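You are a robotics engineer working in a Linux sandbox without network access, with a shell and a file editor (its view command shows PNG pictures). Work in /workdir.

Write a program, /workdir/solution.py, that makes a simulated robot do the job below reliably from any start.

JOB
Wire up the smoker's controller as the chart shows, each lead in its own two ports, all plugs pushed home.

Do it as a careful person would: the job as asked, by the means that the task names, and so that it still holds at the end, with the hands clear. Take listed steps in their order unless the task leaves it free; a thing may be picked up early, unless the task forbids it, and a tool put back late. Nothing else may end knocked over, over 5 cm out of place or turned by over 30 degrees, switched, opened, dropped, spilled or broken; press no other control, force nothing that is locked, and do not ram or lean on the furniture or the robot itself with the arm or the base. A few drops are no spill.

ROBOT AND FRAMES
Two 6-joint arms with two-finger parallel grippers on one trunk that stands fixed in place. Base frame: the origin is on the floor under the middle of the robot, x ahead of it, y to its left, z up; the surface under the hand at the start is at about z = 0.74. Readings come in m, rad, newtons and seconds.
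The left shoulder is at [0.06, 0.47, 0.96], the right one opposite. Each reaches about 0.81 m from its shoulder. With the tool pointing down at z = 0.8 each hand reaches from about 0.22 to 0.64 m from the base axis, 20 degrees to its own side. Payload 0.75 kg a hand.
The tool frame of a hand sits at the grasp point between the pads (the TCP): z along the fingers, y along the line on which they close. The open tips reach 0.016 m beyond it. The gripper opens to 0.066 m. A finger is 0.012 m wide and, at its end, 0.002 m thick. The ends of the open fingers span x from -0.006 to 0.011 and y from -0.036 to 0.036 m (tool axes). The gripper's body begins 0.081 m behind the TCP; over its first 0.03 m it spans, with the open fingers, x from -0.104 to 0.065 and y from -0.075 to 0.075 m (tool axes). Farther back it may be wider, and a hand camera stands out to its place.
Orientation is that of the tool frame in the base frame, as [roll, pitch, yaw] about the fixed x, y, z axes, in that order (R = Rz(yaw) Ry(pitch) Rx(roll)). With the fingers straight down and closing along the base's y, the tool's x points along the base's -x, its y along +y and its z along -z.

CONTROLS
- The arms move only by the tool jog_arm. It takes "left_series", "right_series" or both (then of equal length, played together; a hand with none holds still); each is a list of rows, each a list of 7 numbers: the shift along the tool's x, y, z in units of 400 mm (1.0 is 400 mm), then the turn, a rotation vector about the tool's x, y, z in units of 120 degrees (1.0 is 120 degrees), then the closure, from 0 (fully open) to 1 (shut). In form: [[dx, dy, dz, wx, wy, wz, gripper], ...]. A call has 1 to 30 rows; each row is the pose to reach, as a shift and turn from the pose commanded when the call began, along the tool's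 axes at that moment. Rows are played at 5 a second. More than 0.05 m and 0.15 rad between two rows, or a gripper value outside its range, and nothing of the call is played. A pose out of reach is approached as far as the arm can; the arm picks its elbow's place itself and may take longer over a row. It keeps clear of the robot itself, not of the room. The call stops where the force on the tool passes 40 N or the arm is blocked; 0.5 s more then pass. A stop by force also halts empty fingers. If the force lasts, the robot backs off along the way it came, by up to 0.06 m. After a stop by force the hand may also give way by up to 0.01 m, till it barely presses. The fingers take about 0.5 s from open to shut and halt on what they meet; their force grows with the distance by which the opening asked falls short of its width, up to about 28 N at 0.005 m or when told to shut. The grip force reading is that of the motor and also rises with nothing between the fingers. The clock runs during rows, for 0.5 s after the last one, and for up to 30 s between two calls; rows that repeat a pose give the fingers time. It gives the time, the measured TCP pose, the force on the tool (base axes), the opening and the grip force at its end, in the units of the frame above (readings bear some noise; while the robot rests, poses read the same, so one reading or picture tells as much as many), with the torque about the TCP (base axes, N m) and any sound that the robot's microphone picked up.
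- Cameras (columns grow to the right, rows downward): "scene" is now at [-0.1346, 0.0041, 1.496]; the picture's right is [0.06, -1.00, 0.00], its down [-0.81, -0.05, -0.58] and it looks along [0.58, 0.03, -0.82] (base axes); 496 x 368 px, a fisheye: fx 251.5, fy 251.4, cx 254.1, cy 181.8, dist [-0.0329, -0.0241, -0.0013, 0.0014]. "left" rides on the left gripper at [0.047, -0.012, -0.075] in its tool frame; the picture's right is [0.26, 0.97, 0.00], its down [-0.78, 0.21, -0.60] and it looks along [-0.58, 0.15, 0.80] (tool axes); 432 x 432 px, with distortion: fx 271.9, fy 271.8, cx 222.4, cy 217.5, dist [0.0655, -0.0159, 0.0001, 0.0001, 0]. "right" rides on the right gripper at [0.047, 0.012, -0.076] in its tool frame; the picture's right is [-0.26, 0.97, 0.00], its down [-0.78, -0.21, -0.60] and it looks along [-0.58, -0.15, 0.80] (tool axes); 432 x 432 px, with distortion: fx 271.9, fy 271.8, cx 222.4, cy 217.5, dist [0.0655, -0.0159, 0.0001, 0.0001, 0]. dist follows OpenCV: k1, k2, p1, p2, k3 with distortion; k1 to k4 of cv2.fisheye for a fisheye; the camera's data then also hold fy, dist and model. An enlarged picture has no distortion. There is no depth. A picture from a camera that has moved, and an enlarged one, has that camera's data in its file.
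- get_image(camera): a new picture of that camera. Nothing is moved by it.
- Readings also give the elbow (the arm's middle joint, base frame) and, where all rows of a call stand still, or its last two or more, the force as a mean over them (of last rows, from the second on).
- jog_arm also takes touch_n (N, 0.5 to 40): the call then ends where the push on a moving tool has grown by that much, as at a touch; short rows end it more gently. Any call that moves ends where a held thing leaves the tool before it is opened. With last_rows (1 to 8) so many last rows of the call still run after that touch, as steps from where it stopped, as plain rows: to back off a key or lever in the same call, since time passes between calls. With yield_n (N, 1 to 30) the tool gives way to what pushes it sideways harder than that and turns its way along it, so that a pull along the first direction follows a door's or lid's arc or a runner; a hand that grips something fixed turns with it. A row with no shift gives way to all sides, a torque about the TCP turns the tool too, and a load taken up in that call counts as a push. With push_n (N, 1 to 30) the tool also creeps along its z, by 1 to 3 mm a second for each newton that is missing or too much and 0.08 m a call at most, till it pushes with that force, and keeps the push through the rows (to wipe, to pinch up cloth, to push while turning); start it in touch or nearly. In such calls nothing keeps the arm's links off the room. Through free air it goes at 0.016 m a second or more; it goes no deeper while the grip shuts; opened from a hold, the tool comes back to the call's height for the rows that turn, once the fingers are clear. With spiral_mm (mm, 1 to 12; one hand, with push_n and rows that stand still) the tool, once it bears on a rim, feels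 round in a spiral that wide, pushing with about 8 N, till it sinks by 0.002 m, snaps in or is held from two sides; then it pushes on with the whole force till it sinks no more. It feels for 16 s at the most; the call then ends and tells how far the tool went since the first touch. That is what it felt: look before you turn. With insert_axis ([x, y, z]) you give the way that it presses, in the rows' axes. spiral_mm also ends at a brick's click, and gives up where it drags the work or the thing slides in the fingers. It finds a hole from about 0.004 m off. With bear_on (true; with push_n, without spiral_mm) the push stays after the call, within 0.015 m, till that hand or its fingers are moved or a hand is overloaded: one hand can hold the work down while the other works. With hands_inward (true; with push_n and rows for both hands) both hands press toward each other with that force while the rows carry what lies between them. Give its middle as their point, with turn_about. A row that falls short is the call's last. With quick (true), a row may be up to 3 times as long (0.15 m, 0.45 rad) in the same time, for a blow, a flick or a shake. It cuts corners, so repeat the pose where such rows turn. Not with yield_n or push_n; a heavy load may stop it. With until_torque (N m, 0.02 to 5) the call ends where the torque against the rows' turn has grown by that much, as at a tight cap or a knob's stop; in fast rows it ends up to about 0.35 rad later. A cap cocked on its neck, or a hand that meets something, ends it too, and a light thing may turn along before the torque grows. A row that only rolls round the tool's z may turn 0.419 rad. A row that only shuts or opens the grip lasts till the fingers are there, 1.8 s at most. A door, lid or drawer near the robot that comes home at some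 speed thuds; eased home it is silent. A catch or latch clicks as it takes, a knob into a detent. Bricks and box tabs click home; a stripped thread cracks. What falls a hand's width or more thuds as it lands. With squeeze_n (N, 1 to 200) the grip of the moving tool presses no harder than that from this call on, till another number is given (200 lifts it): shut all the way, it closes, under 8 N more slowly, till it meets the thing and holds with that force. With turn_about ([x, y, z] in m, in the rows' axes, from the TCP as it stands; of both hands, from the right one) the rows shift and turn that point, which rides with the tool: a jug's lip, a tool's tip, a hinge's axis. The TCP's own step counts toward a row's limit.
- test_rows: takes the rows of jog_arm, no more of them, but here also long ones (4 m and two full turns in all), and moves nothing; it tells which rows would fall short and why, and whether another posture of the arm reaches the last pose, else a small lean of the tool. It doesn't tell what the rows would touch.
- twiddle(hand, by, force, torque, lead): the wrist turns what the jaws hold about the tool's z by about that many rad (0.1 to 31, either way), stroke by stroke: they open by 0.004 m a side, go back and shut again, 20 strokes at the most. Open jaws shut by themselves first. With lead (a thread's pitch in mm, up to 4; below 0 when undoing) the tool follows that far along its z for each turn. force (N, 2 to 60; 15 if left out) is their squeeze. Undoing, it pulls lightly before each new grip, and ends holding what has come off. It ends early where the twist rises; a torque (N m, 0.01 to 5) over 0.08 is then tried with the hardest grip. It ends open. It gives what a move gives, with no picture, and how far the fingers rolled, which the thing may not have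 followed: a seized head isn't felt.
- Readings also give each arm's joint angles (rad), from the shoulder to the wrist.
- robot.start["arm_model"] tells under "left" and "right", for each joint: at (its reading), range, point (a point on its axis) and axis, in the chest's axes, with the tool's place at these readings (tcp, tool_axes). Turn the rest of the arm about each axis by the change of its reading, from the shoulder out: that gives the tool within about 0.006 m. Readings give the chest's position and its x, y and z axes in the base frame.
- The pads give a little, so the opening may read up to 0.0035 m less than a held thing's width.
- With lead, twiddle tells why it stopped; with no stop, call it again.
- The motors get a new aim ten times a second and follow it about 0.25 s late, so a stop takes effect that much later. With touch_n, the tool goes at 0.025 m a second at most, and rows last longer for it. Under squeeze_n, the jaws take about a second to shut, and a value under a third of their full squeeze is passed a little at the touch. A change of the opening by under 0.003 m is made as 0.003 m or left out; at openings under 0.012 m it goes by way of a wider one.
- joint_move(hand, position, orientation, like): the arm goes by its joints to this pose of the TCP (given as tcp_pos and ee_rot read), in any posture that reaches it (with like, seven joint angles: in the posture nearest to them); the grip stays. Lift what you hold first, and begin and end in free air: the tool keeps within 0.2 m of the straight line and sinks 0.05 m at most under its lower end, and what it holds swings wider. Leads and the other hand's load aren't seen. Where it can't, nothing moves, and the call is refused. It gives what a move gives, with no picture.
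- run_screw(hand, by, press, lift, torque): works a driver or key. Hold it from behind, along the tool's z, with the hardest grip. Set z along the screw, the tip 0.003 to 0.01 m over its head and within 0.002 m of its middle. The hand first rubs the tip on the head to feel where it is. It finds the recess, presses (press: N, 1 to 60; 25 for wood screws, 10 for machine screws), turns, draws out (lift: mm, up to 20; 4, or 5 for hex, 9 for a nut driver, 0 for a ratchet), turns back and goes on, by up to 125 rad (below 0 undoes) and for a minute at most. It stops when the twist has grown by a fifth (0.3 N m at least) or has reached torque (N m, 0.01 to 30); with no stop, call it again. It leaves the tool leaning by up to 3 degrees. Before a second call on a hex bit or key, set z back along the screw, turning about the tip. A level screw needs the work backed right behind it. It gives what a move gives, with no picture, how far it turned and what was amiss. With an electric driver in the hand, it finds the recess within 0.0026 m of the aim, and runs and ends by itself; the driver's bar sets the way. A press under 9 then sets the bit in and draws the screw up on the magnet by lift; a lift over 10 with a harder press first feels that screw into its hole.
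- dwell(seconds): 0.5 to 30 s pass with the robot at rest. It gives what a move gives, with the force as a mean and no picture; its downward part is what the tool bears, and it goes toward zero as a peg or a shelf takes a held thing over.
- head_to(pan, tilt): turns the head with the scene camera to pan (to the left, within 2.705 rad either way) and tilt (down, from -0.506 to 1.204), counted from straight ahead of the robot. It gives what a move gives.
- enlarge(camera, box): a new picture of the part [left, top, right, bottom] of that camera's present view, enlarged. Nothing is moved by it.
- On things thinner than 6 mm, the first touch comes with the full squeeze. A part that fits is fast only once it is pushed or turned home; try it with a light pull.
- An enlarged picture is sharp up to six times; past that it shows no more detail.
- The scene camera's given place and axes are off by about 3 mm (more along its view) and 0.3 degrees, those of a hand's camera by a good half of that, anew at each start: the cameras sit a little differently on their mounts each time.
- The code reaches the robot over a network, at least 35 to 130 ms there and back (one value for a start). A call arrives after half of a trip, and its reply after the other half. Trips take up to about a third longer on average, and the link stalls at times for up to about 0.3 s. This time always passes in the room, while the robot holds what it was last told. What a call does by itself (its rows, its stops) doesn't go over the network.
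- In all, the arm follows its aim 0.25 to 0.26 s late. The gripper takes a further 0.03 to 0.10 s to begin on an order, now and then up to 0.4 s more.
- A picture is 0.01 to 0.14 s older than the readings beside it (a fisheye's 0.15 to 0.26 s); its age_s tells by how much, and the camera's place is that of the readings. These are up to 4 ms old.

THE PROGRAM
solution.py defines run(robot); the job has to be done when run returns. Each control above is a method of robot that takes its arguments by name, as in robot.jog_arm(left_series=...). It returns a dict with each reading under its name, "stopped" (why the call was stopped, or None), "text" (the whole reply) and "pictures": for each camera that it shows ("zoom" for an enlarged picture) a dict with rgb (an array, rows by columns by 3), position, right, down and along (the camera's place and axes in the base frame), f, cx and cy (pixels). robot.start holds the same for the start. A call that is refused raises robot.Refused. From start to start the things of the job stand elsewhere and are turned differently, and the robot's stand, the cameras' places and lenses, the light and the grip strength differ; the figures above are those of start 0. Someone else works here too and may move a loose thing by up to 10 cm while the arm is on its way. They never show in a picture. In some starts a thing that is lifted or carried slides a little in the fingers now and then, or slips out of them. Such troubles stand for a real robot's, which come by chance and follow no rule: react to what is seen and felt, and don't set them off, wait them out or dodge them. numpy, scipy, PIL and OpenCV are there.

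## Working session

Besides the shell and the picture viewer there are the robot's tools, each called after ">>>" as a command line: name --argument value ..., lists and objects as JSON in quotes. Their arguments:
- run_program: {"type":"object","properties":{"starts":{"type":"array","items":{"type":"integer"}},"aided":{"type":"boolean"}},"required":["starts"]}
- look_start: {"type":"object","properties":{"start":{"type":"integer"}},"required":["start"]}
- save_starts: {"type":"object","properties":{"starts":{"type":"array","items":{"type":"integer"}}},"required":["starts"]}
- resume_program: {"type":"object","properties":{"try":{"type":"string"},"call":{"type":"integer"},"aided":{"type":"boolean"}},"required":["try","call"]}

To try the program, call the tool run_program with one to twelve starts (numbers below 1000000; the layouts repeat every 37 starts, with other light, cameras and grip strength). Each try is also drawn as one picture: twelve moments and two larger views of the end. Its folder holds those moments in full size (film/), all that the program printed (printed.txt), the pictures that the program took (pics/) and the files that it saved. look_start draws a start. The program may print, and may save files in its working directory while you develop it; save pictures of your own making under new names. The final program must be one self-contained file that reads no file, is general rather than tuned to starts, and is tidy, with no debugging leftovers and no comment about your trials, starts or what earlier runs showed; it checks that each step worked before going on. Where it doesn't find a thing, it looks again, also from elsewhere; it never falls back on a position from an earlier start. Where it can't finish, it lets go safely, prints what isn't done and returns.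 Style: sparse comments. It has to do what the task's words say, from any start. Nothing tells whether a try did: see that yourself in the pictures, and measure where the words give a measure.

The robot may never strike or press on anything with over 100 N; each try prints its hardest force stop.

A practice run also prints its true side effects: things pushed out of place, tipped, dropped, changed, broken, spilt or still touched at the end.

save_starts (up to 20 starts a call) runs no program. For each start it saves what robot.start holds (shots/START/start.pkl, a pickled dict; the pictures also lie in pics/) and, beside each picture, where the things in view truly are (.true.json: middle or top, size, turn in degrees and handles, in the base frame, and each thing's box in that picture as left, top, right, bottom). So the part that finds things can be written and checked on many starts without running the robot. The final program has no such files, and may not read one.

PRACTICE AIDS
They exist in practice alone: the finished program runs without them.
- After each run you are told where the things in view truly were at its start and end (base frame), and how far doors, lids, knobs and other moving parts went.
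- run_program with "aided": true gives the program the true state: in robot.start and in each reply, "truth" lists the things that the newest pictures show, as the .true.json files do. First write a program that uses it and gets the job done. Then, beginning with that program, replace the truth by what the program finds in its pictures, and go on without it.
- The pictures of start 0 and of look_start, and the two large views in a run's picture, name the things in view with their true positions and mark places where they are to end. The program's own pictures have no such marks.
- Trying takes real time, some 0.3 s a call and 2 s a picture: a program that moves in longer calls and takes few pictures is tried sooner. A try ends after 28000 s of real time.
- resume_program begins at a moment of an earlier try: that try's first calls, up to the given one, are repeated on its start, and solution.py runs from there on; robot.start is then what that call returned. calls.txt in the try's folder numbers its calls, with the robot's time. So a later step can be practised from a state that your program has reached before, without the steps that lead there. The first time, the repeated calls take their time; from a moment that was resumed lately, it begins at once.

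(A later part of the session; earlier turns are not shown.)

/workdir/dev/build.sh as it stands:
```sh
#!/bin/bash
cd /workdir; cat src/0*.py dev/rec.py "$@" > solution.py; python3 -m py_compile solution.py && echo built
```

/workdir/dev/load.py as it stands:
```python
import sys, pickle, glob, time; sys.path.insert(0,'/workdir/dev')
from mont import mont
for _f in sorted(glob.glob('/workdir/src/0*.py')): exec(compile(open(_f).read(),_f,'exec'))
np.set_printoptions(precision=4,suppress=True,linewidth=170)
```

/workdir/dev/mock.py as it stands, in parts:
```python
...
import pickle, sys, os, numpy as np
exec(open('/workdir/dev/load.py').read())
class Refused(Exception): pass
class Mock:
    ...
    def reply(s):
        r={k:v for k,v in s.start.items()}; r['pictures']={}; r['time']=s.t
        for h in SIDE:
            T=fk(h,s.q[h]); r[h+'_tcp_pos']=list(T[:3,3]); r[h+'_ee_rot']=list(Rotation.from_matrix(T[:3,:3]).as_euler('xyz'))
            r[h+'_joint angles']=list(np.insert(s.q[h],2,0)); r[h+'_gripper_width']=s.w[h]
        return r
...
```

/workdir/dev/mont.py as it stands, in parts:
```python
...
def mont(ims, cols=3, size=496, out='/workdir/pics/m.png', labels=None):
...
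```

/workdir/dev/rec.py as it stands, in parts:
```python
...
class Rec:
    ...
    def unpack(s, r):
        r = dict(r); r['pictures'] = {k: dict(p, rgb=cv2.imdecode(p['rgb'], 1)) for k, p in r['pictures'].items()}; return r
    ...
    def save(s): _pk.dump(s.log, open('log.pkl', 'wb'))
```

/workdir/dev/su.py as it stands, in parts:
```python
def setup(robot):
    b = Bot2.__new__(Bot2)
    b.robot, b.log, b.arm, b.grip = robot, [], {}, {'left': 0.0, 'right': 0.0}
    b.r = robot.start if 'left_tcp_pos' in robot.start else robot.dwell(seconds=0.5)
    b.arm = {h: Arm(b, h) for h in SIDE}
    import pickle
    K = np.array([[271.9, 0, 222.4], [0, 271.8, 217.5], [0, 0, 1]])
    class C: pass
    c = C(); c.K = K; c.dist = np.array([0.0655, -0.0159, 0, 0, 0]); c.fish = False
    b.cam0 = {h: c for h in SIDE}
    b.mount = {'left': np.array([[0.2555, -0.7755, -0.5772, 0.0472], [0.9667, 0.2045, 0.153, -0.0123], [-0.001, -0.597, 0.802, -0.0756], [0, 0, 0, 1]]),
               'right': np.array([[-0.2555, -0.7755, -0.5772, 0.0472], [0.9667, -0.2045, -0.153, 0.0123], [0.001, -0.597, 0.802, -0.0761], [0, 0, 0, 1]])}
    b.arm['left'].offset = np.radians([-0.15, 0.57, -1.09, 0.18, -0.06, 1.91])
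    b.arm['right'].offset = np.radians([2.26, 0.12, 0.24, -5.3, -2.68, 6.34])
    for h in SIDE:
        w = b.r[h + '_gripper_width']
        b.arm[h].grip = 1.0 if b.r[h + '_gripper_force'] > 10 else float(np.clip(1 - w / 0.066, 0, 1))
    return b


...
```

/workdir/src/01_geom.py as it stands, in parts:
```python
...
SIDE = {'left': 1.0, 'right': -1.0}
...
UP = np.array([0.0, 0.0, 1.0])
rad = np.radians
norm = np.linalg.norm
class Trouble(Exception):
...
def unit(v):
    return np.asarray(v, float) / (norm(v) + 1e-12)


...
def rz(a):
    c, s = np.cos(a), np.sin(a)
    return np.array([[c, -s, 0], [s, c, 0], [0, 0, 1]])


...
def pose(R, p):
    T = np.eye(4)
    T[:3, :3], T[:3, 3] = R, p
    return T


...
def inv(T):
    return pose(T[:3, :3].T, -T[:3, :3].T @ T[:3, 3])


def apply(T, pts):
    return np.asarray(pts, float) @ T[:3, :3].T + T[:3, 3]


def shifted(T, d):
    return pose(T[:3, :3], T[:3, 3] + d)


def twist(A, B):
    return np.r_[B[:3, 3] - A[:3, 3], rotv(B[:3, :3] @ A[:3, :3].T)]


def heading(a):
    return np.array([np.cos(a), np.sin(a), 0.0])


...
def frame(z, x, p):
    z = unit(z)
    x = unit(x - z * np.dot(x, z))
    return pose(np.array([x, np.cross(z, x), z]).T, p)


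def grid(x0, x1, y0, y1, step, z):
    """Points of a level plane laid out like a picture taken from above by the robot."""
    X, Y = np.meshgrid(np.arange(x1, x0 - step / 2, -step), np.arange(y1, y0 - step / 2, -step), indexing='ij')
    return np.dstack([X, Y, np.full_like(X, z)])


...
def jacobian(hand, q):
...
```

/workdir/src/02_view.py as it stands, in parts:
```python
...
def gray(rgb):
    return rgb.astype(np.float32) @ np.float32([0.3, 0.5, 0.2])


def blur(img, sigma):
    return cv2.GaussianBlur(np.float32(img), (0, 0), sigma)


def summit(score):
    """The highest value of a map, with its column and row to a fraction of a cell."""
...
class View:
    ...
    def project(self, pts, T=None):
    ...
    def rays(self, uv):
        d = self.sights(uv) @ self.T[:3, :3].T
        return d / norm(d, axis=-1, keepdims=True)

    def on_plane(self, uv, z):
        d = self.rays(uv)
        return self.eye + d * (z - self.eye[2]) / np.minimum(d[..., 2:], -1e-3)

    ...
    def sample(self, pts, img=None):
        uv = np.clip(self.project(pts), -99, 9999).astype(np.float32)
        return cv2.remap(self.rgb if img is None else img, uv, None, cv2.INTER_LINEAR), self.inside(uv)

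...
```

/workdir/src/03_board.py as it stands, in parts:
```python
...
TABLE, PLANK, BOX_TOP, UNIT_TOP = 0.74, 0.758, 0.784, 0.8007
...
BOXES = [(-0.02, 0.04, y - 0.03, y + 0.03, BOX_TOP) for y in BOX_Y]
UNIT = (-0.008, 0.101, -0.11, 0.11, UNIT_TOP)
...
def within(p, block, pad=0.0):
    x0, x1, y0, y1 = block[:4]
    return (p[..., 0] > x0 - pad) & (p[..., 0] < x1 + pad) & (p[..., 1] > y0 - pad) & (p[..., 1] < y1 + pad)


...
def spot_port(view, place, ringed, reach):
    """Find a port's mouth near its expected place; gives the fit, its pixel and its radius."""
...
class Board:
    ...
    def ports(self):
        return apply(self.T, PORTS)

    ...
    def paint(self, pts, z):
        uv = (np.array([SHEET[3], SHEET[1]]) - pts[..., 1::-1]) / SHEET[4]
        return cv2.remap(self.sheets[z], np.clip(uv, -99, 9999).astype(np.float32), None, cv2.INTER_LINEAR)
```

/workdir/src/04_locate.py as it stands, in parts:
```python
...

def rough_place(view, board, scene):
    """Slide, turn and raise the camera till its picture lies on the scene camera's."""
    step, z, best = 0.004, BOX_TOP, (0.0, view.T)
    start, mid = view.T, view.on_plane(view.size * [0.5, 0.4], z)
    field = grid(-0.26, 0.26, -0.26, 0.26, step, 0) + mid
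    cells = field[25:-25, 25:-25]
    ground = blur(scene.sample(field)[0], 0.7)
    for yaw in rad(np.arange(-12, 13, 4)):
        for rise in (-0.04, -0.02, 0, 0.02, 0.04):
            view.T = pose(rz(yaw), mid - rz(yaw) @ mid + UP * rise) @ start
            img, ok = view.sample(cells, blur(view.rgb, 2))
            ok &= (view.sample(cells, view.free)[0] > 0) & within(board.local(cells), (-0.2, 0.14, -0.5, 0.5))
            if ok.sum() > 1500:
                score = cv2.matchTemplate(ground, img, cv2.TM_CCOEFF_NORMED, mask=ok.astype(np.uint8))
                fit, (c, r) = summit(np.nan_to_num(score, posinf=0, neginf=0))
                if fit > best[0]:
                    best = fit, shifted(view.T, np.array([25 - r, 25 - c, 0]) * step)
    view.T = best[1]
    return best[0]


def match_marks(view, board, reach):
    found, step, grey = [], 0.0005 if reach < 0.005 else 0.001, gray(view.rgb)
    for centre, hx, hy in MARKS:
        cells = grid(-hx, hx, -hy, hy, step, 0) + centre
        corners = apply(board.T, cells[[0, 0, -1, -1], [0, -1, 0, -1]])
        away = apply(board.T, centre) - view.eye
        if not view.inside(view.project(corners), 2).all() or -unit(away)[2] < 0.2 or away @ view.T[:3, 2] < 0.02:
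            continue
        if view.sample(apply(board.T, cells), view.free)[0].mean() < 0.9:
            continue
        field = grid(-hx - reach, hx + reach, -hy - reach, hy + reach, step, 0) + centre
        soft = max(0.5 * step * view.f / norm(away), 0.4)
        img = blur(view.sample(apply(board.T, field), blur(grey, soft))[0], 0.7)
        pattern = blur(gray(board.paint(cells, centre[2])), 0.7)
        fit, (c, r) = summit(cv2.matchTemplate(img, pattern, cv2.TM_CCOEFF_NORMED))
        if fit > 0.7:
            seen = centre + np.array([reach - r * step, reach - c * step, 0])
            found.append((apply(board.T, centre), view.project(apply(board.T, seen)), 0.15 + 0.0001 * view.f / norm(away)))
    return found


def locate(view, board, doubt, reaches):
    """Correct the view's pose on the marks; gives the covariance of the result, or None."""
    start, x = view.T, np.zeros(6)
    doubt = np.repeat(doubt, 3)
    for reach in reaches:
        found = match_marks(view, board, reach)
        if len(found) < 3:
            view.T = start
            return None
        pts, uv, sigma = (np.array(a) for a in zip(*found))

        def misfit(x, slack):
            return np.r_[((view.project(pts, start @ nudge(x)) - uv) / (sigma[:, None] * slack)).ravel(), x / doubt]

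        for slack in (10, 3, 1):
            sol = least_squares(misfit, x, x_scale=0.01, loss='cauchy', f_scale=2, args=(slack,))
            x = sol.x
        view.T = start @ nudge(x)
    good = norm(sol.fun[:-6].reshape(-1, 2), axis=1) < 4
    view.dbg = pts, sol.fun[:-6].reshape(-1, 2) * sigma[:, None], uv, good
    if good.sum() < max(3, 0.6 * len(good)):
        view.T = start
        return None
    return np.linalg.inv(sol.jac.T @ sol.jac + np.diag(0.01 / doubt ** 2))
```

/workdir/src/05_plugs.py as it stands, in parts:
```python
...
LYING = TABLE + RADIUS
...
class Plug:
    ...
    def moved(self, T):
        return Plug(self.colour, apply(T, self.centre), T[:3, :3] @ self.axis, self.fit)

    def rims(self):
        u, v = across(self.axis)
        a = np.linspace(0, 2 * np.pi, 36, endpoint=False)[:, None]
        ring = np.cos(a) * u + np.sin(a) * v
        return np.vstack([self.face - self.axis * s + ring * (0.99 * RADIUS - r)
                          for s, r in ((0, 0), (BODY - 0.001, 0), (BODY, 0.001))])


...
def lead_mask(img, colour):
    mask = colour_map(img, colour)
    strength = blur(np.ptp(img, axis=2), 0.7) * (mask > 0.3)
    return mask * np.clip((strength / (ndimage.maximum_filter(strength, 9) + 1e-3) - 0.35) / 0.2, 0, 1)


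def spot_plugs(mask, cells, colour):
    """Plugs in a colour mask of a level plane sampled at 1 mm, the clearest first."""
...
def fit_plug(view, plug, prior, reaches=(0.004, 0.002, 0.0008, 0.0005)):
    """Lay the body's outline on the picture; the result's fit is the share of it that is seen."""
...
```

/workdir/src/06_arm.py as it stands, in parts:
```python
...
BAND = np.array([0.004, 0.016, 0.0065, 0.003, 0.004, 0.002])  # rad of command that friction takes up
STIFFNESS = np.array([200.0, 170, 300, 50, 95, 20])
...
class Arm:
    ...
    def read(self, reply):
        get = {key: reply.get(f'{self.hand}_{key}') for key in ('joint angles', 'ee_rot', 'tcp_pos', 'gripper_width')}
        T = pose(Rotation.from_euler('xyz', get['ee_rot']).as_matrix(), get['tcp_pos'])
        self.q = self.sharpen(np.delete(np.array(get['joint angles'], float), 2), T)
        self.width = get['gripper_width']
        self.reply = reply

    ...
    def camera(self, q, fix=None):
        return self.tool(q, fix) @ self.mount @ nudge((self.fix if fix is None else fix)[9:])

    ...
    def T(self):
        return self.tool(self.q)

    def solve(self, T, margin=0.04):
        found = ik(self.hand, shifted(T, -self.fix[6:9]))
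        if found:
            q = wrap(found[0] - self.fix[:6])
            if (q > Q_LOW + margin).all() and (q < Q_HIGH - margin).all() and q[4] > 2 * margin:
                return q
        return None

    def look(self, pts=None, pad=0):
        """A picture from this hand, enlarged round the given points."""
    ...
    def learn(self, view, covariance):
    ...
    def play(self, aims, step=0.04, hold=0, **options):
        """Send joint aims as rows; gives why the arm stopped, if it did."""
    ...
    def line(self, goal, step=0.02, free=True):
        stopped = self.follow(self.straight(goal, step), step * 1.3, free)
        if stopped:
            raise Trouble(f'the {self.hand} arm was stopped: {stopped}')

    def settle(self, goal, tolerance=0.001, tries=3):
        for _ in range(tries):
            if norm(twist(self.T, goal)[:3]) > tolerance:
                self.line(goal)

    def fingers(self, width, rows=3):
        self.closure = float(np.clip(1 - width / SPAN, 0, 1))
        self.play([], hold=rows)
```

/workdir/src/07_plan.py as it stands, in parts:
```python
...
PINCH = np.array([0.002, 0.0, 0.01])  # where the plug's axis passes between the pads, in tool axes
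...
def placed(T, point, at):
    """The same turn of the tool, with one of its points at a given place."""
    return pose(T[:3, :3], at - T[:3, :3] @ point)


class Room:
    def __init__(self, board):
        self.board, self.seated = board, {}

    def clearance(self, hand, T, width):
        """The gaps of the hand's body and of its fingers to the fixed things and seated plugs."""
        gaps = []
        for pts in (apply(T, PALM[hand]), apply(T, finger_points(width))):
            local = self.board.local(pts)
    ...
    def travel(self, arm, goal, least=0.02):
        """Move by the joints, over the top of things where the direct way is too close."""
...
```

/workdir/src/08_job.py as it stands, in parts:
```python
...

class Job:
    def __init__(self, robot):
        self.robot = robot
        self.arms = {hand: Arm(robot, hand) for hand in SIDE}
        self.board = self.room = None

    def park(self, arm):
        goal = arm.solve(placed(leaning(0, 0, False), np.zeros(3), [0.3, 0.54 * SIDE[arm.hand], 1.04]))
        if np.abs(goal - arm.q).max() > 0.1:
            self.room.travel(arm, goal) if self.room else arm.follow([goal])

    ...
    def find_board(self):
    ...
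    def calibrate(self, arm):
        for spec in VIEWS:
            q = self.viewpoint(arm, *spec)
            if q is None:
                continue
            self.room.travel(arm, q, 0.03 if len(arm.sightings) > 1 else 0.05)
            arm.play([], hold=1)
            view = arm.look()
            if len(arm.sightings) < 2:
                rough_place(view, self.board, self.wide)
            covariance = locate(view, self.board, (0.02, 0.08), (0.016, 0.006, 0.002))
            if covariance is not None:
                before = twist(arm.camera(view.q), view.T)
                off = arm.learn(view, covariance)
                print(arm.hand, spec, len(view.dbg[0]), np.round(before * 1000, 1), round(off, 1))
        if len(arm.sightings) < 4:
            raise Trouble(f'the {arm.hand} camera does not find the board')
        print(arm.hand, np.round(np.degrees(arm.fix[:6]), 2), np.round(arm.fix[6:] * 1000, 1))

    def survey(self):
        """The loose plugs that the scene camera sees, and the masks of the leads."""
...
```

>>> run_program --starts '[0,7,11]'

```text
start 0: the program crashed; ended at 50 s after 31 calls; force stops 0; side effects: none; picture: runs/012_start0/film.png
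truly, at the start (base frame, m): red lead middle [0.466, 0.259, 0.748]; red plug middle [0.433, 0.097, 0.747], turned 165.0 degrees; orange lead middle [0.439, -0.231, 0.743]; orange plug middle [0.442, -0.065, 0.747], turned 9.0 degrees; orange plug middle [0.435, -0.396, 0.747], turned 2.0 degrees; purple lead middle [0.316, 0.189, 0.743]; purple plug middle [0.335, 0.354, 0.747], turned 3.0 degrees; purple plug middle [0.296, 0.025, 0.747], turned -4.0 degrees; yellow lead middle [0.413, 0.101, 0.743]; yellow plug middle [0.432, 0.268, 0.747], turned 3.0 degrees; yellow plug middle [0.395, -0.066, 0.747], turned -3.0 degrees; green lead middle [0.316, -0.326, 0.745]; green plug middle [0.294, -0.158, 0.747], turned 5.0 degrees; green plug middle [0.33, -0.495, 0.747], turned -177.0 degrees; blue lead middle [0.321, -0.226, 0.75]; blue plug middle [0.327, -0.059, 0.747], turned -4.0 degrees
truly, at the end (base frame, m): red lead middle [0.466, 0.259, 0.748]; red plug middle [0.433, 0.097, 0.747], turned 165.0 degrees; orange lead middle [0.439, -0.231, 0.743]; orange plug middle [0.442, -0.065, 0.747], turned 9.0 degrees; orange plug middle [0.435, -0.396, 0.747], turned 2.0 degrees; purple lead middle [0.316, 0.189, 0.743]; yellow lead middle [0.413, 0.101, 0.743]; yellow plug middle [0.395, -0.066, 0.747], turned -3.0 degrees; green lead middle [0.316, -0.326, 0.745]; green plug middle [0.33, -0.495, 0.747], turned -177.0 degrees; blue lead middle [0.321, -0.226, 0.75]; blue plug middle [0.324, -0.393, 0.748], turned -167.0 degrees; wiring chart middle [0.78, -0.143, 0.873], turned -107.0 degrees
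left (-15, 35, True, 0.22) 6 [  3.8 -33.2   3.1 -36.   14.5  16.3] 3.4
left (-85, 35, True, 0.205) 11 [-9.3 26.   5.4 22.3 19.9  8.8] 3.3
Traceback (most recent call last):
  File "solution.py", line 926, in run
    job.calibrate(arm)
    ~~~~~~~~~~~~~^^^^^
  File "solution.py", line 879, in calibrate
    raise Trouble(f'the {arm.hand} camera does not find the board')
<run_path>.Trouble: the left camera does not find the board

start 7: the program crashed; ended at 97 s after 55 calls; force stops 0; side effects: none; picture: runs/012_start7/film.png
truly, at the start (base frame, m): red lead middle [0.375, 0.205, 0.743]; red plug middle [0.368, 0.37, 0.747], turned 6.0 degrees; red plug middle [0.38, 0.039, 0.747], turned 9.0 degrees; orange lead middle [0.387, -0.323, 0.743]; orange plug middle [0.358, -0.156, 0.747], turned 13.0 degrees; orange plug middle [0.421, -0.486, 0.747], turned -174.0 degrees; purple lead middle [0.26, 0.216, 0.743]; purple plug middle [0.259, 0.382, 0.747], turned 10.0 degrees; purple plug middle [0.262, 0.05, 0.747], turned 4.0 degrees; yellow lead middle [0.309, 0.129, 0.743]; yellow plug middle [0.329, 0.296, 0.747], turned 3.0 degrees; yellow plug middle [0.288, -0.037, 0.747], turned -4.0 degrees; green lead middle [0.225, -0.363, 0.743]; green plug middle [0.24, -0.531, 0.747], turned 12.0 degrees; blue lead middle [0.26, -0.201, 0.743]; blue plug middle [0.225, -0.039, 0.747], turned 14.0 degrees
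truly, at the end (base frame, m): red lead middle [0.375, 0.205, 0.743]; orange lead middle [0.387, -0.323, 0.743]; orange plug middle [0.358, -0.156, 0.747], turned 13.0 degrees; orange plug middle [0.421, -0.486, 0.747], turned -174.0 degrees; purple lead middle [0.26, 0.216, 0.743]; yellow lead middle [0.309, 0.129, 0.743]; green lead middle [0.225, -0.363, 0.743]; green plug middle [0.24, -0.531, 0.747], turned 12.0 degrees; blue lead middle [0.26, -0.201, 0.743]; blue plug middle [0.294, -0.363, 0.747], turned 167.0 degrees; wiring chart middle [0.75, -0.13, 0.873], turned -84.0 degrees
left (-15, 35, True, 0.22) 3 [-15.3 -32.6  27.3  41.6  -8.3  62.9] 10.9
left (-85, 35, True, 0.205) 8 [ 21.6  26.6 -26.1  -4.3  -9.6  89.6] 13.5
left (15, 40, True, 0.19) 7 [ 47.2   0.7 -20.1  18.2 125.9 -14.7] 4.2
left (-40, 8, False, 0.2) 9 [ 11.2 -12.1   7.3   3.   33.    1.4] 2.1
left (10, 15, False, 0.19) 9 [ 4.3  1.9  0.3 -1.1 13.7  0.3] 2.1
left (-30, 28, False, 0.19) 9 [ 0.1  3.  -2.6 -1.3  5.2  3.8] 2.2
left [-1.24  0.49 -0.57  1.88 -1.26  1.1 ] [-7.1  0.8  3.  -0.5 -0.5  0.7  2.9 -0.3 -0.3]
right (-15, 35, True, 0.22) 6 [  0.3  43.    1.8   6.4 -12.   31.6] 0.3
right (-85, 35, True, 0.205) 10 [ -4.7 -33.9  -2.6 -37.9 -10.5 -59.4] 4.5
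right (10, 15, False, 0.19) 7 [-6.8  2.1  0.7 -3.7  1.9 -8.5] 3.3
Traceback (most recent call last):
  File "solution.py", line 926, in run
    job.calibrate(arm)
    ~~~~~~~~~~~~~^^^^^
  File "solution.py", line 879, in calibrate
    raise Trouble(f'the {arm.hand} camera does not find the board')
<run_path>.Trouble: the right camera does not find the board

start 11: the program ran to its end; ended at 93 s after 74 calls; force stops 0; side effects: none; picture: runs/012_start11/film.png
truly, at the start (base frame, m): red lead middle [0.422, 0.119, 0.744]; red plug middle [0.417, 0.284, 0.747], turned 2.0 degrees; red plug middle [0.426, -0.047, 0.748], turned -163.0 degrees; orange lead middle [0.492, -0.284, 0.743]; orange plug middle [0.419, -0.431, 0.747], turned 129.0 degrees; purple lead middle [0.337, 0.138, 0.743]; purple plug middle [0.326, 0.303, 0.747], turned 14.0 degrees; purple plug middle [0.348, -0.028, 0.747], turned 7.0 degrees; yellow lead middle [0.443, 0.027, 0.743]; yellow plug middle [0.495, 0.186, 0.747], turned -11.0 degrees; yellow plug middle [0.39, -0.132, 0.747], turned -14.0 degrees; green lead middle [0.337, -0.313, 0.743]; green plug middle [0.324, -0.146, 0.747], turned 8.0 degrees; green plug middle [0.348, -0.481, 0.747], turned 11.0 degrees; blue lead middle [0.5, -0.383, 0.745]; blue plug middle [0.48, -0.22, 0.748], turned 3.0 degrees
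truly, at the end (base frame, m): red lead middle [0.422, 0.119, 0.744]; orange lead middle [0.492, -0.284, 0.743]; orange plug middle [0.516, -0.122, 0.747], turned -4.0 degrees; orange plug middle [0.419, -0.431, 0.747], turned 129.0 degrees; purple lead middle [0.337, 0.138, 0.743]; yellow lead middle [0.443, 0.027, 0.743]; green lead middle [0.337, -0.313, 0.743]; green plug middle [0.348, -0.481, 0.747], turned 11.0 degrees; blue lead middle [0.5, -0.383, 0.745]; blue plug middle [0.515, -0.548, 0.747], turned -175.0 degrees
left (-15, 35, True, 0.22) 4 [  2.1  -4.9   6.5  41.   11.  -86.7] 0.7
left (-85, 35, True, 0.205) 10 [-4.  -0.1 -8.  22.4 -6.8 25. ] 0.6
left (15, 40, True, 0.19) 7 [-1.1 -0.6 -0.  -4.1 -6.2 12.3] 1.4
left (-40, 8, False, 0.2) 7 [ 1.1  0.4  0.2 -3.9  8.3 -0.4] 0.8
left (10, 15, False, 0.19) 8 [ 0.3 -1.  -0.1  1.5  3.5  3.4] 0.9
left (-30, 28, False, 0.19) 9 [-0.  -0.1 -0.1  4.3 -2.6 -0.5] 1.2
left [ 0.3  -0.2   0.26 -0.38 -0.25 -4.59] [-1.5 -0.9 -0.1  0.3 -0.5 -0.6  0.4 -0.5  0.1]
right (55, 30, True, 0.2) 11 [  -4.9   -3.6    0.4    1.6  -49.2 -105.4] 1.6
right (15, 40, True, 0.19) 10 [-4.8 -2.5 -2.  16.4 -4.1  8.8] 0.6
right (-40, 8, False, 0.2) 8 [-0.1 -0.  -0.6  6.8 -3.2 -0.2] 0.8
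right (10, 15, False, 0.19) 7 [-1.   0.6 -0.7 -6.  -3.1 -2.3] 0.8
right (-30, 28, False, 0.19) 6 [-0.1 -0.8 -1.7  5.5 -8.7  3.3] 1.5
right [ 0.02 -0.06  0.27 -1.33  0.96  6.82] [ 2.   1.  -0.3  1.5 -0.1  0.4  0.1  0.   0.3]
{'red': 2, 'orange': 2, 'yellow': 2, 'green': 2, 'blue': 2, 'purple': 2} 51 True
```

```bash
cd /workdir; cat runs/012_start0/calls.txt | tr '\n' ';'; cat > dev/show.py <<'E'
"""show.py RUN sel cols size : pictures of a recorded run by call number"""
import sys,pickle,glob,cv2,numpy as np
sys.path.insert(0,'/workdir/dev'); from mont import mont
L=pickle.load(open(glob.glob(f'/workdir/runs/{sys.argv[1]}')[0]+'/log.pkl','rb'))
sel=set()
for part in sys.argv[2].split(','):
    a,_,b=part.partition('-'); sel|=set(range(int(a),int(b or a)+1))
only=sys.argv[5] if len(sys.argv)>5 else None
ims,lab=[],[]
for i,(n,k,r) in enumerate(L):
    if i in sel and i and r['pictures'] and (not only or (only=='hand')!=(k['camera']=='scene')):
        ims.append((255*(cv2.imdecode(list(r['pictures'].values())[0]['rgb'],1)[...,::-1]/255.)**0.8).astype(np.uint8)); lab.append(f"{i} {k['camera']}")
mont(ims,int(sys.argv[3]),int(sys.argv[4]),labels=lab); print(len(ims))
E
python3 dev/show.py 012_start0 9-31 4 380
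```

```text
1 3.6 s jog_arm;2 6.2 s jog_arm;3 7.3 s head_to;4 8.3 s dwell;5 8.4 s get_image;6 8.7 s enlarge;7 8.8 s enlarge;8 8.8 s enlarge;9 15.8 s jog_arm;10 16.5 s jog_arm;11 16.6 s get_image;12 23.8 s jog_arm;13 27.6 s jog_arm;14 28.3 s jog_arm;15 28.4 s get_image;16 35.6 s jog_arm;17 36.8 s jog_arm;18 37.5 s jog_arm;19 37.5 s get_image;20 39.3 s jog_arm;21 40.1 s jog_arm;22 40.1 s get_image;23 44.3 s jog_arm;24 45.1 s jog_arm;25 45.1 s get_image;26 47.1 s jog_arm;27 47.8 s jog_arm;28 47.9 s get_image;29 49.7 s jog_arm;30 50.4 s jog_arm;31 50.5 s get_image;7
```

View /workdir/pics/m.png

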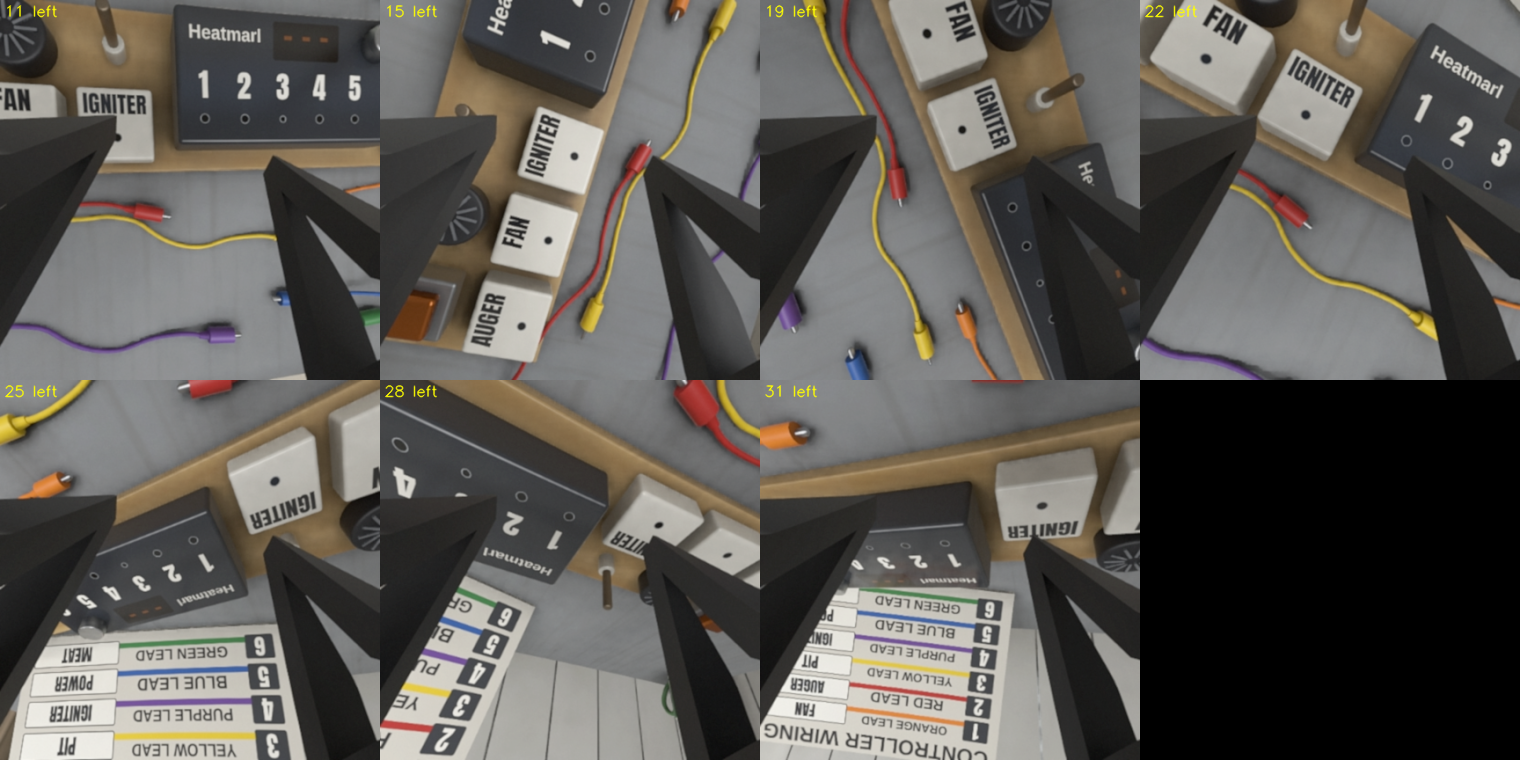

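```bash
cd /workdir; python3 - <<'E'
p='src/04_locate.py'; s=open(p).read()
a=s.index("def rough_place"); b=s.index("def match_marks")
s=s[:a]+'''def detail(img):
    return blur(img, 0.8) - blur(img, 4)


def rough_place(view, board):
    """Slide, turn and raise the camera till the print on the board's top faces lines up."""
    step, pad, best = 0.002, 40, (0.0, view.T)
    start, mid = view.T, view.on_plane(view.size * [0.5, 0.35], BOX_TOP)
    grey, faces = blur(gray(view.rgb), 1.2), []
    for z, blocks in ((BOX_TOP, BOXES), (UNIT_TOP, [UNIT])):
        cells = grid(-0.02, 0.1, -0.34, 0.34, step, z)
        top = np.float32(sum(within(cells, b) for b in blocks))
        faces.append((apply(board.T, grid(-0.02 - pad * step, 0.1 + pad * step, -0.34 - pad * step, 0.34 + pad * step, step, z)),
                      top, top * detail(gray(board.paint(cells, z)))))
    for yaw in rad(np.arange(-12, 13, 3)):
        for rise in (-0.04, -0.02, 0, 0.02, 0.04):
            view.T = pose(rz(yaw), mid - rz(yaw) @ mid + UP * rise) @ start
            agree, energy = 0, 1e4
            for field, top, pattern in faces:
                seen = cv2.erode(view.sample(field, view.free)[0], np.ones((5, 5), np.uint8))
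                img = detail(view.sample(field, grey)[0]) * seen
                agree = agree + cv2.matchTemplate(img, pattern, cv2.TM_CCORR)
                energy = energy + cv2.matchTemplate(img * img, top, cv2.TM_CCORR)
            fit, (c, r) = summit(agree / np.sqrt(np.abs(energy)))
            if fit > best[0]:
                best = fit, shifted(view.T, board.T[:3, :3] @ [r - pad, c - pad, 0] * step)
    view.T = best[1]


'''+s[b:]
s=s.replace("found, step, grey = [], 0.0005 if reach < 0.005 else 0.001, gray(view.rgb)","found, due, step, grey = [], 0, 0.0005 if reach < 0.005 else 0.001, gray(view.rgb)")
s=s.replace("        field = grid(-hx - reach","        due += 1\n        field = grid(-hx - reach")
s=s.replace("    return found\n","    return found, due\n").replace("found = match_marks(view, board, reach)","found, due = match_marks(view, board, reach)")
s=s.replace("def locate(view, board, doubt, reaches):","def locate(view, board, doubt, reaches, share):")
s=s.replace("max(3, 0.6 * len(good))","max(3, share * due)").replace("uv, good\n","uv, good, due\n")
open(p,'w').write(s)
p='src/08_job.py'; s=open(p).read()
a=s.index("VIEWS ="); b=s.index("class Job")
s=s[:a]+"""VIEWS = ((15, 38, True, 0.22), (55, 30, True, 0.2), (-15, 35, True, 0.21), (-40, 8, False, 0.2),
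         (-30, 28, False, 0.19), (10, 15, False, 0.19), (-85, 35, True, 0.205))


"""+s[b:]
s=s.replace("rough_place(view, self.board, self.wide)","rough_place(view, self.board)").replace("(0.016, 0.006, 0.002))","(0.016, 0.006, 0.002), 0.7)")
open(p,'w').write(s)
E
cat >> dev/load.py <<'E'
exec(open('/workdir/dev/rec.py').read())
def record(run): return pickle.load(open(glob.glob(f'/workdir/runs/{run}')[0]+'/log.pkl','rb'))
class Feed:
    "serves the recorded reply number i to whatever is asked"
    def __init__(s,L): s.L=L; s.start=Rec.unpack(s,L[0][2]); s.i=0
    def __getattr__(s,n): return lambda **k: Rec.unpack(s,s.L[s.i][2])
def hand_view(job,i):
    L=job.robot.L; arm=job.arms[L[i][1]['camera']]
    j=max(k for k in range(i) if 'left_tcp_pos' in L[k][2]); arm.read(L[j][2]); job.robot.i=i
    return arm.look() if L[i][0]=='get_image' else arm.look(np.array([[0,0,0.]]))
def replay_board(run):
    L=record(run); rec=Rec(None,glob.glob(f'/workdir/runs/{run}')[0]+'/log.pkl',10**6); job=Job(rec); job.find_board()
    job.robot=Feed(L)
    for a in job.arms.values(): a.robot=job.robot
    return job,L
E
cat > dev/t2.py <<'E'
exec(open('dev/load.py').read())
for run in ('012_start0','012_start7','012_start11'):
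    job,L=replay_board(run)
    for i,(n,k,r) in enumerate(L):
        if n=='get_image' and k['camera']!='scene':
            arm=job.arms[k['camera']]; fix=arm.fix; arm.fix=np.zeros(15)
            v=hand_view(job,i); arm.fix=fix; t=time.time(); rough_place(v,job.board); t=time.time()-t; T1=v.T
            C=locate(v,job.board,(0.02,0.08),(0.016,0.006,0.002),0.7)
            print(run[4:],i,arm.hand,'%.1f'%t,end=' ')
            if C is None: print('none',getattr(v,'dbg',[0]*5)[3:]); continue
            print(v.dbg[3].sum(),v.dbg[4],np.round(twist(v.given,v.T)*1000),np.round(twist(arm.camera(v.q),v.T)*1000,1),round(arm.learn(v,C),1))
    for arm in job.arms.values(): print(np.round(np.degrees(arm.fix[:6]), 2), np.round(arm.fix[6:] * 1000, 1))
E
python3 dev/t2.py
```

```text
start0 11 left 1.3 14 14 [ -0.   1.   2. -37.   2.  28.] [ -0.2   0.9   2.5 -35.4   2.5  28.2] 0.1
start0 15 left 1.2 11 11 [  2.   2.   2. -10.  14.  33.] [-0.6  0.7 -1.1  3.3  6.3 -3.7] 0.3
start0 19 left 1.2 6 6 [  0.   0.   2. -24. -15.  30.] [ 2.  -0.3  1.1  0.7  8.9  1.2] 1.0
start0 22 left 1.1 10 10 [ -1.   0.   2. -39.  -7.  24.] [ 0.3 -0.2  0.7 -1.   3.4 -2.2] 1.0
start0 25 left 1.2 13 13 [ -0.  -0.   2. -15.  -4.  37.] [-0.4  1.  -0.3 -2.   0.9 -1.5] 0.4
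start0 28 left 1.2 10 10 [  0.  -2.   3. -20.  -3.  35.] [ 0.8 -0.9  0.5  0.7  5.2  0.1] 1.0
start0 31 left 1.2 10 11 [ -0.  -2.   2. -25.   3.  33.] [ 0.1  0.1 -0.2 -0.5 -0.1 -2.6] 0.7
[ 0.15  0.04 -0.45  0.17 -0.26  2.26] [ 0.1  2.2 -0.6  0.8  0.6 -0.8  0.3  1.1  0.3]
[0. 0. 0. 0. 0. 0.] [0. 0. 0. 0. 0. 0. 0. 0. 0.]
start7 11 left 1.3 16 16 [  2.   9.  -3. -48.  22.  40.] [  2.3   9.3  -2.9 -47.9  21.9  39.9] 0.1
start7 15 left 1.1 8 8 [  7.   9.   3. -40.  10.  64.] [  0.3  -1.8   2.4 -15.9  -7.   -4.9] 0.4
start7 19 left 1.0 10 10 [  0.   7.  -4. -41.  11.  32.] [ 0.4  0.  -0.3  0.3  6.4  1.5] 0.8
start7 22 left 1.1 6 6 [  2.   8.  -4. -43.  13.  31.] [-0.4  0.1  0.1  1.8 -3.7  1.7] 0.6
start7 25 left 1.1 9 9 [  1.   0.   1. -41.  16.  42.] [ 0.3 -0.1  0.3  0.3 -1.7  0.8] 0.4
start7 28 left 1.1 9 9 [  4.   0.   1. -43.  19.  38.] [-0.2 -0.3 -0.1  1.9 -0.9 -0.4] 0.5
start7 31 left 1.1 8 8 [  2.  -1.   1. -44.  21.  49.] [ 0.2 -0.3 -0.5  1.5 -3.4  0.5] 0.8
start7 35 right 1.1 12 12 [ -3.   8.  -0.  12. -26.  22.] [ -2.8   7.9  -0.3  11.5 -26.   22. ] 0.4
start7 39 right 1.0 10 10 [  1.   5.  -4. -29.  -6.  -0.] [2.4 3.2 2.3 4.3 4.3 4.9] 0.8
start7 43 right 1.0 7 7 [  1.   8.  -0.  -2. -31.  13.] [ 1.7  0.7 -0.5 -3.9  9.1 -0.2] 1.0
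start7 46 right 1.0 9 9 [ -2.   9.  -1.  14. -22.  28.] [-0.2 -0.2 -0.1  0.  -1.4  0.2] 0.2
start7 49 right 1.0 11 11 [  1.   7.  -3. -10. -33.   4.] [-0.3 -0.  -0.6 -1.3 -3.6 -0.1] 0.7
start7 52 right 1.0 7 7 [  2.   7.  -2.  -2. -34.   9.] [-0.3  0.4 -0.4 -3.2 -0.9 -1. ] 0.5
start7 55 right 0.9 7 8 [  1.   7.  -2.   5. -31.  19.] [-0.3 -1.2 -1.2  1.6 -6.3  4.1] 1.3
[-1.11 -0.47  0.37  2.1  -1.13  1.2 ] [-3.7  0.7 -0.4 -1.6 -0.8  1.8  2.6  0.   0.2]
[ 0.45  0.   -0.11 -1.76 -1.12  0.99] [-1.4  3.8 -1.3  0.9  0.1  1.   0.3 -0.5 -0.4]
start11 11 left 1.0 11 11 [ -4.  -8.   2.  48. -19. -68.] [ -3.6  -8.2   2.5  50.  -17.8 -67.9] 0.2
start11 15 left 1.0 10 10 [ -8.  -5.   2.   7. -55. -69.] [ -1.4   2.2   1.2  -8.8 -11.    1.6] 0.4
start11 19 left 1.0 7 7 [ -2.  -6.   3.  50.   4. -68.] [-0.7  1.   0.1 -1.7 -3.6 -2.1] 0.6
start11 22 left 1.0 7 7 [ -0.   2.   1.   7.  -5. -86.] [ 0.8  0.9  0.1 -5.   6.4 -2.7] 0.8
start11 25 left 1.0 7 7 [ -5.   1.   0.  22.  -0. -82.] [ 0.5 -0.4  0.1  0.4  3.8  0.7] 0.4
start11 28 left 1.1 9 10 [ -3.   2.  -0.  37. -27. -79.] [-0.5  0.1 -0.2  4.  -4.5 -1.6] 1.6
start11 32 right 1.0 13 13 [  0.  -8.  -4.  39.  20. -91.] [  0.2  -7.9  -4.1  40.2  21.1 -90.5] 0.2
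start11 35 right 1.1 11 11 [  -5.   -4.    0.    1.  -49. -106.] [ -2.1   2.    3.6 -16.5 -21.6 -10.6] 0.6
start11 38 right 1.0 10 10 [ -1.  -8.  -1.  46. -24. -88.] [ 0.2 -0.7  0.   0.9  0.4  1.7] 0.5
start11 41 right 1.0 8 8 [  -3.    3.   -1.  -10.   24. -109.] [ 0.4 -0.5 -0.5  5.8 -4.2  0.8] 1.0
start11 44 right 1.1 7 7 [   3.    4.   -2.   -2.   -1. -110.] [-0.9  1.1 -0.8 -6.1 -5.3 -1.9] 1.0
start11 47 right 1.0 6 7 [ -3.   4.  -3.  31.  33. -86.] [-0.2 -0.9 -1.8  5.7 -9.1  4.1] 1.5
[ 0.26  0.05 -0.15 -0.39 -0.05 -4.59] [-2.  -1.2 -0.   0.7 -0.2 -0.9  0.9 -1.5 -0.8]
[-0.02 -0.13  0.31 -1.28  0.94  6.78] [ 1.8  1.3 -0.5  1.5 -0.1  0.7  0.9 -0.8 -0.3]
```

```bash
cd /workdir; python3 - <<'E'
p='src/08_job.py'; s=open(p).read()
s=s.replace("""                before = twist(arm.camera(view.q), view.T)
                off = arm.learn(view, covariance)
                print(arm.hand, spec, len(view.dbg[0]), np.round(before * 1000, 1), round(off, 1))
""","""                arm.learn(view, covariance)
""")
s+='''    def sight(self, arm, plug, spread):
        """The plug as the hand's camera sees it, if it still is within the spread of where it was."""
        view = arm.look(plug.centre + spread * np.array([[1, 0, 0], [-1, 0, 0], [0, 1, 0], [0, -1, 0]]), 6)
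        found = []
        for z in (plug.centre[2], plug.centre[2] + 0.02, plug.centre[2] + 0.04):
            middle = view.on_plane(view.project(plug.centre), z)
            cells = grid(-spread, spread, -spread, spread, 0.001, 0) + middle
            img = view.sample(cells, blur(view.rgb, 0.0004 * view.f / norm(middle - view.eye)))[0] / view.white
            found += spot_plugs(lead_mask(img, plug.colour), cells, plug.colour)
        if not found:
            return None
        guess = max(found, key=lambda p: p.fit - 3 * norm((p.centre - plug.centre)[:2]) + 0.1 * p.axis @ plug.axis)

        def resting(p):
            off = np.array([(p.centre[2] - LYING) / 0.001, p.axis[2] / 0.03])
            return np.sign(off) * np.sqrt(np.log1p(off ** 2))

        seen = fit_plug(view, guess, resting)
        say('sight', len(found), guess.fit, seen.fit, seen.centre, seen.axis)
        return seen if seen.fit > 0.4 else None

    def in_hand(self, arm, held):
        """The held plug, in tool axes, as the hand's camera sees it now."""
        view = arm.look(held.moved(arm.T).rims(), 18)
        tool = arm.tool(view.q)

        def pinched(p):
            p = p.moved(inv(tool))
            return np.r_[(p.centre - held.centre) / 0.005, (p.axis - held.axis) / [0.15, 0.05, 0.15]]

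        seen = fit_plug(view, held.moved(tool), pinched).moved(inv(tool))
        say('in hand', seen.fit, seen.centre, seen.axis)
        return seen

    def grasp(self, arm, plug, tilt, opening=0.034):
        self.room.travel(arm, arm.solve(shifted(grip_pose(plug, tilt), UP * 0.08)))
        arm.fingers(opening)
        for spread, height in ((0.06, 0.025), (0.036, 0.012)):
            plug = self.sight(arm, plug, spread)
            if plug is None:
                raise Trouble('the plug is not where it was seen')
            arm.line(shifted(grip_pose(plug, tilt), UP * height))
        goal = grip_pose(plug, tilt)
        arm.settle(shifted(goal, UP * 0.012), 0.002)
        arm.line(goal, 0.005)
        say('down', twist(goal, arm.T) * 1000)
        arm.settle(goal, 0.0015, 2)
        say('down', twist(goal, arm.T) * 1000, arm.reply[arm.hand + '_force'])
        held = plug.moved(inv(arm.T))
        arm.fingers(0, 4)
        say('shut', arm.width, held.centre, held.axis)
        held = self.in_hand(arm, Plug(plug.colour, held.centre * [1, 0, 1], held.axis * [1, 0, 1]))
        arm.line(shifted(arm.T, UP * 0.08))
        return self.in_hand(arm, held)

'''
open(p,'w').write(s)
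p='src/07_plan.py'; s=open(p).read()
s=s.replace("class Room:",'''def grip_pose(plug, tilt):
    """The fingers lean over the cable and point toward the pin."""
    down = unit(plug.axis * plug.axis[2] - UP)
    T = frame(plug.axis * np.sin(tilt) + down * np.cos(tilt), plug.axis, np.zeros(3))
    return placed(T, PINCH, plug.centre - plug.axis * 0.002)


def upright(held, azimuth, face):
    """The tool pose that stands the held plug, pin down, with its face at a given place."""
    R = frame(-UP, heading(azimuth), np.zeros(3)) @ inv(frame(held.axis, UP, np.zeros(3)))
    return placed(R, held.face, face)


class Room:''')
open(p,'w').write(s)
E
cat >> dev/rec.py <<'E'
def say(*a):
    print(*[np.array2string(np.asarray(x, float), precision=4 if np.abs(x).max() < 2 else 1, suppress_small=True, max_line_width=200).replace('  ', ' ') if isinstance(x, (np.ndarray, list, float, np.floating)) else x for x in a], flush=True)
E
cat > dev/x2.py <<'E'

def see_port(job, arm, i, est):
    view = arm.look(est + 0.022 * np.array([[1, 0, 0], [-1, 0, 0], [0, 1, 0], [0, -1, 0], [0, 0, 1]]))
    fit, uv, radius = spot_port(view, est, i >= 6, 0.005)
    if fit < 0.5: say('no port', fit); return est
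    d = view.rays(uv); p = view.eye + d * ((est - view.eye) @ d)
    say('port', fit, radius, (p - job.board.ports[i]) * 1000)
    return p

def trial(job, rec, arm, colour, i, pin, az):
    side = SIDE[arm.hand]
    plug = max(job.loose[colour], key=lambda p: p.centre[1] * side)
    held = job.grasp(arm, plug, rad(40))
    port = job.board.ports[i]
    job.room.travel(arm, arm.solve(upright(held, az, port + UP * 0.06 - heading(az) * 0.02)))
    held = job.in_hand(arm, held)
    arm.line(upright(held, az, port + UP * 0.04))
    view = arm.look(); T0 = view.T
    if locate(view, job.board, (0.002, 0.006), (0.005, 0.002), 0.3) is not None:
        est = apply(T0 @ inv(view.T), port); say('locate', view.dbg[3].sum(), view.dbg[4], (est - port) * 1000)
    else: est = port
    est = see_port(job, arm, i, est)
    arm.line(upright(held, az, est + UP * (pin + 0.01)))
    est = see_port(job, arm, i, est)
    held = job.in_hand(arm, held)
    say('CALL', rec.n, arm.q)
    F = np.array([heading(az), heading(az + np.pi / 2), UP])
    def where(): return F @ (held.moved(arm.T).face - UP * pin - est) * 1000
    for along, aside in [(0, 5), (0, 4), (0, 3), (0, 2), (0, -5), (0, -4), (0, -3), (0, -2), (5, 0), (3.5, 0), (2, 0), (-5, 0), (-3.5, 0), (-2, 0), (0, 0)]:
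        at = est + np.array([along, aside, 0]) @ F / 1000
        arm.line(upright(held, az, at + UP * (pin + 0.008)))
        a = where()
        arm.line(upright(held, az, at + UP * (pin + 0.004)))
        arm.settle(upright(held, az, at + UP * (pin + 0.004)), 0.001, 2)
        b = where()
        arm.line(upright(held, az, at + UP * (pin - 0.005)), 0.003, free=False)
        c = where()
        arm.look(est + 0.016 * np.array([[1, 0, 0], [-1, 0, 0], [0, 1, 0], [0, -1, 0], [0, 0, 2.4]]))
        say(rec.n, along, aside, a, b, c, arm.heard)
        if (along, aside) != (0, 0): arm.line(shifted(arm.T, UP * 0.01))
    goal = upright(held, az, est)
    for f in (4, 8, 12, 16, 20, 24):
        q = arm.solve(shifted(goal, UP * max(where()[2] / 1000 + pin - 0.002, 0)))
        push = jacobian(arm.hand, arm.q).T @ np.r_[-UP * f, np.cross(held.moved(arm.T).centre - arm.T[:3, 3], -UP * f)] / STIFFNESS
        arm.play([q + arm.centre + push + BAND * np.sign(push)], 0.01, 2)
        say(f, where(), arm.reply[arm.hand + '_force'], arm.heard)
        if arm.heard: break
    job.in_hand(arm, held)
    arm.play([arm.q + arm.centre], 0.02, 1)
    job.in_hand(arm, held)
    arm.fingers(0.024)
    seen = job.in_hand(arm, held).moved(arm.T)
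    say('seated', F @ (seen.face - est) * 1000, seen.axis)
    arm.line(shifted(arm.T, -arm.T[:3, 2] * 0.07))
    arm.look()
    job.park(arm)

def run(robot):
    rec = Rec(robot)
    try:
        job = Job(rec)
        job.find_board()
        for arm in job.arms.values():
            job.calibrate(arm)
            job.park(arm)
        job.survey()
        trial(job, rec, job.arms['left'], 'purple', 2, 0.010, rad(-15))
        job.survey()
        trial(job, rec, job.arms['right'], 'green', 11, 0.014, rad(15))
        job.survey()
    finally:
        rec.save()
E
dev/build.sh dev/x2.py; python3 dev/mock.py 0 2>&1 | cut -c1-200 | head -40
```

```text
built
left [-0.09 -0.07  0.03  0.01 -0.02  0.04] [-1.4 -3.1 -0.4  0.1 -0.   0.3  0.5 -0.4 -0.3]
right [ 0.06  0.1  -0.02 -0.01  0.02 -0.06] [ 0.5 -3.   0.6 -0.   0.2 -0.5 -0.3  0.1  0.1]
sight 3 0.9491 0.6813 [0.3369 0.3527 0.7631] [0.1187 0.9926 0.025 ]
sight 2 0.8944 0.4625 [0.3366 0.3504 0.7619] [0.1159 0.9932 0.008 ]
down [-5.  7.1 -8.3 18.5 20.9 5.5]
down [-4.5 7.2 -8.2 19.7 19.9 2.9] [-0.1 0.5 0. ]
shut 0. [0.0038 0.0053 0.0007] [0.7549 0.0029 0.6559]
in hand 0.2625 [0.0031 0.0045 0.0036] [0.7485 0.011 0.6631]
in hand 0. [0.0031 0.0045 0.0036] [0.7485 0.011 0.6631]
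in hand 0. [0.0031 0.0045 0.0036] [0.7485 0.011 0.6631]
locate 7 7 [-0.1191 0.0742 0.1188]
port 0.9923 0.0035 [-0.1676 -0.001  0.0683]
port 0.9933 0.0035 [-0.184  0.0185 0.0346]
in hand 0. [0.0031 0.0045 0.0036] [0.7485 0.011 0.6631]
CALL 79 [ 0.8138 0.6251 1.7533 -1.5457 0.3979 1.9388]
85 0 5 [ 8.2 4.2 28.8] [ -8.1  5.8 -12.8] [ 7.9 4.4 12.2] 
92 0 4 [-4.5 7.3 -6.3] [ 7.7 2.2 21.2] [ -7.9  6.1 -21.4] 
99 0 3 [ 3.7 1.9 12.5] [ -7.6  5. -12.6] [ 7.6 1.1 11.8] 
106 0 2 [-4.6 4.9 -6.5] [ 7.7 0.2 21.3] [ -7.9  4.2 -21.4] 
113 0 -5 [ 2.3 -8.8 13. ] [ -5.5  1. -13.5] [ 5.5 -11.1 12.7] 
120 0 -4 [-4.2 -0.7 -7. ] [ 5.5 -10.1 22. ] [ -5.9  2.2 -22.3] 
127 0 -3 [ 3. -5.7 12.7] [ -5.6  3. -13.5] [ 5.5 -9. 12.7] 
134 0 -2 [-4.2 1.3 -7. ] [ 5.5 -8.1 22. ] [ -6.  4.2 -22.3] 
141 5 0 [ 9.7 1.3 12.6] [ -3.  0.8 -13.2] [13. -0.6 12.4] 
148 3.5 0 [-1.3 2.1 -6.8] [11.2 -1.8 21.4] [ -4.4  2.1 -21.6] 
155 2 0 [ 5.7 -1.4 12.5] [ -5.6  2. -12.8] [ 9.6 -1.9 11.9] 
162 -5 0 [-9.5 2. -6.3] [ 2.7 -2. 21.1] [-12.8  2.2 -21.3] 
169 -3.5 0 [ 0.2 -1.2 12.5] [-11.1  2. -12.6] [ 4.1 -2. 11.7] 
176 -2 0 [-6.6 3. -6.4] [ 5.7 -1.9 21.2] [ -9.9  2.2 -21.4] 
183 0 0 [ 3.7 -1.1 12.5] [ -8.  0.8 -13.1] [ 8. -0.7 12.2] 
4 [-6.4 1.8 -4.6] [-0.1 0.5 0. ] 
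8 [ -8.9  8. -30.1] [-0.1 0.5 0. ] 
12 [-14.7  5.4 -42. ] [-0.1 0.5 0. ] 
16 [-17.  11.1 -50.3] [-0.1 0.5 0. ] 
20 [-22.6  8.7 -58.4] [-0.1 0.5 0. ] 
24 [-24.9 14.4 -66.3] [-0.1 0.5 0. ] 
in hand 0. [0.0031 0.0045 0.0036] [0.7485 0.011 0.6631]
in hand 0. [0.0031 0.0045 0.0036] [0.7485 0.011 0.6631]
in hand 0. [0.0031 0.0045 0.0036] [0.7485 0.011 0.6631]
seated [-21.5 14.5 -50.6] [-0.0905 0.047 -0.9948]
```

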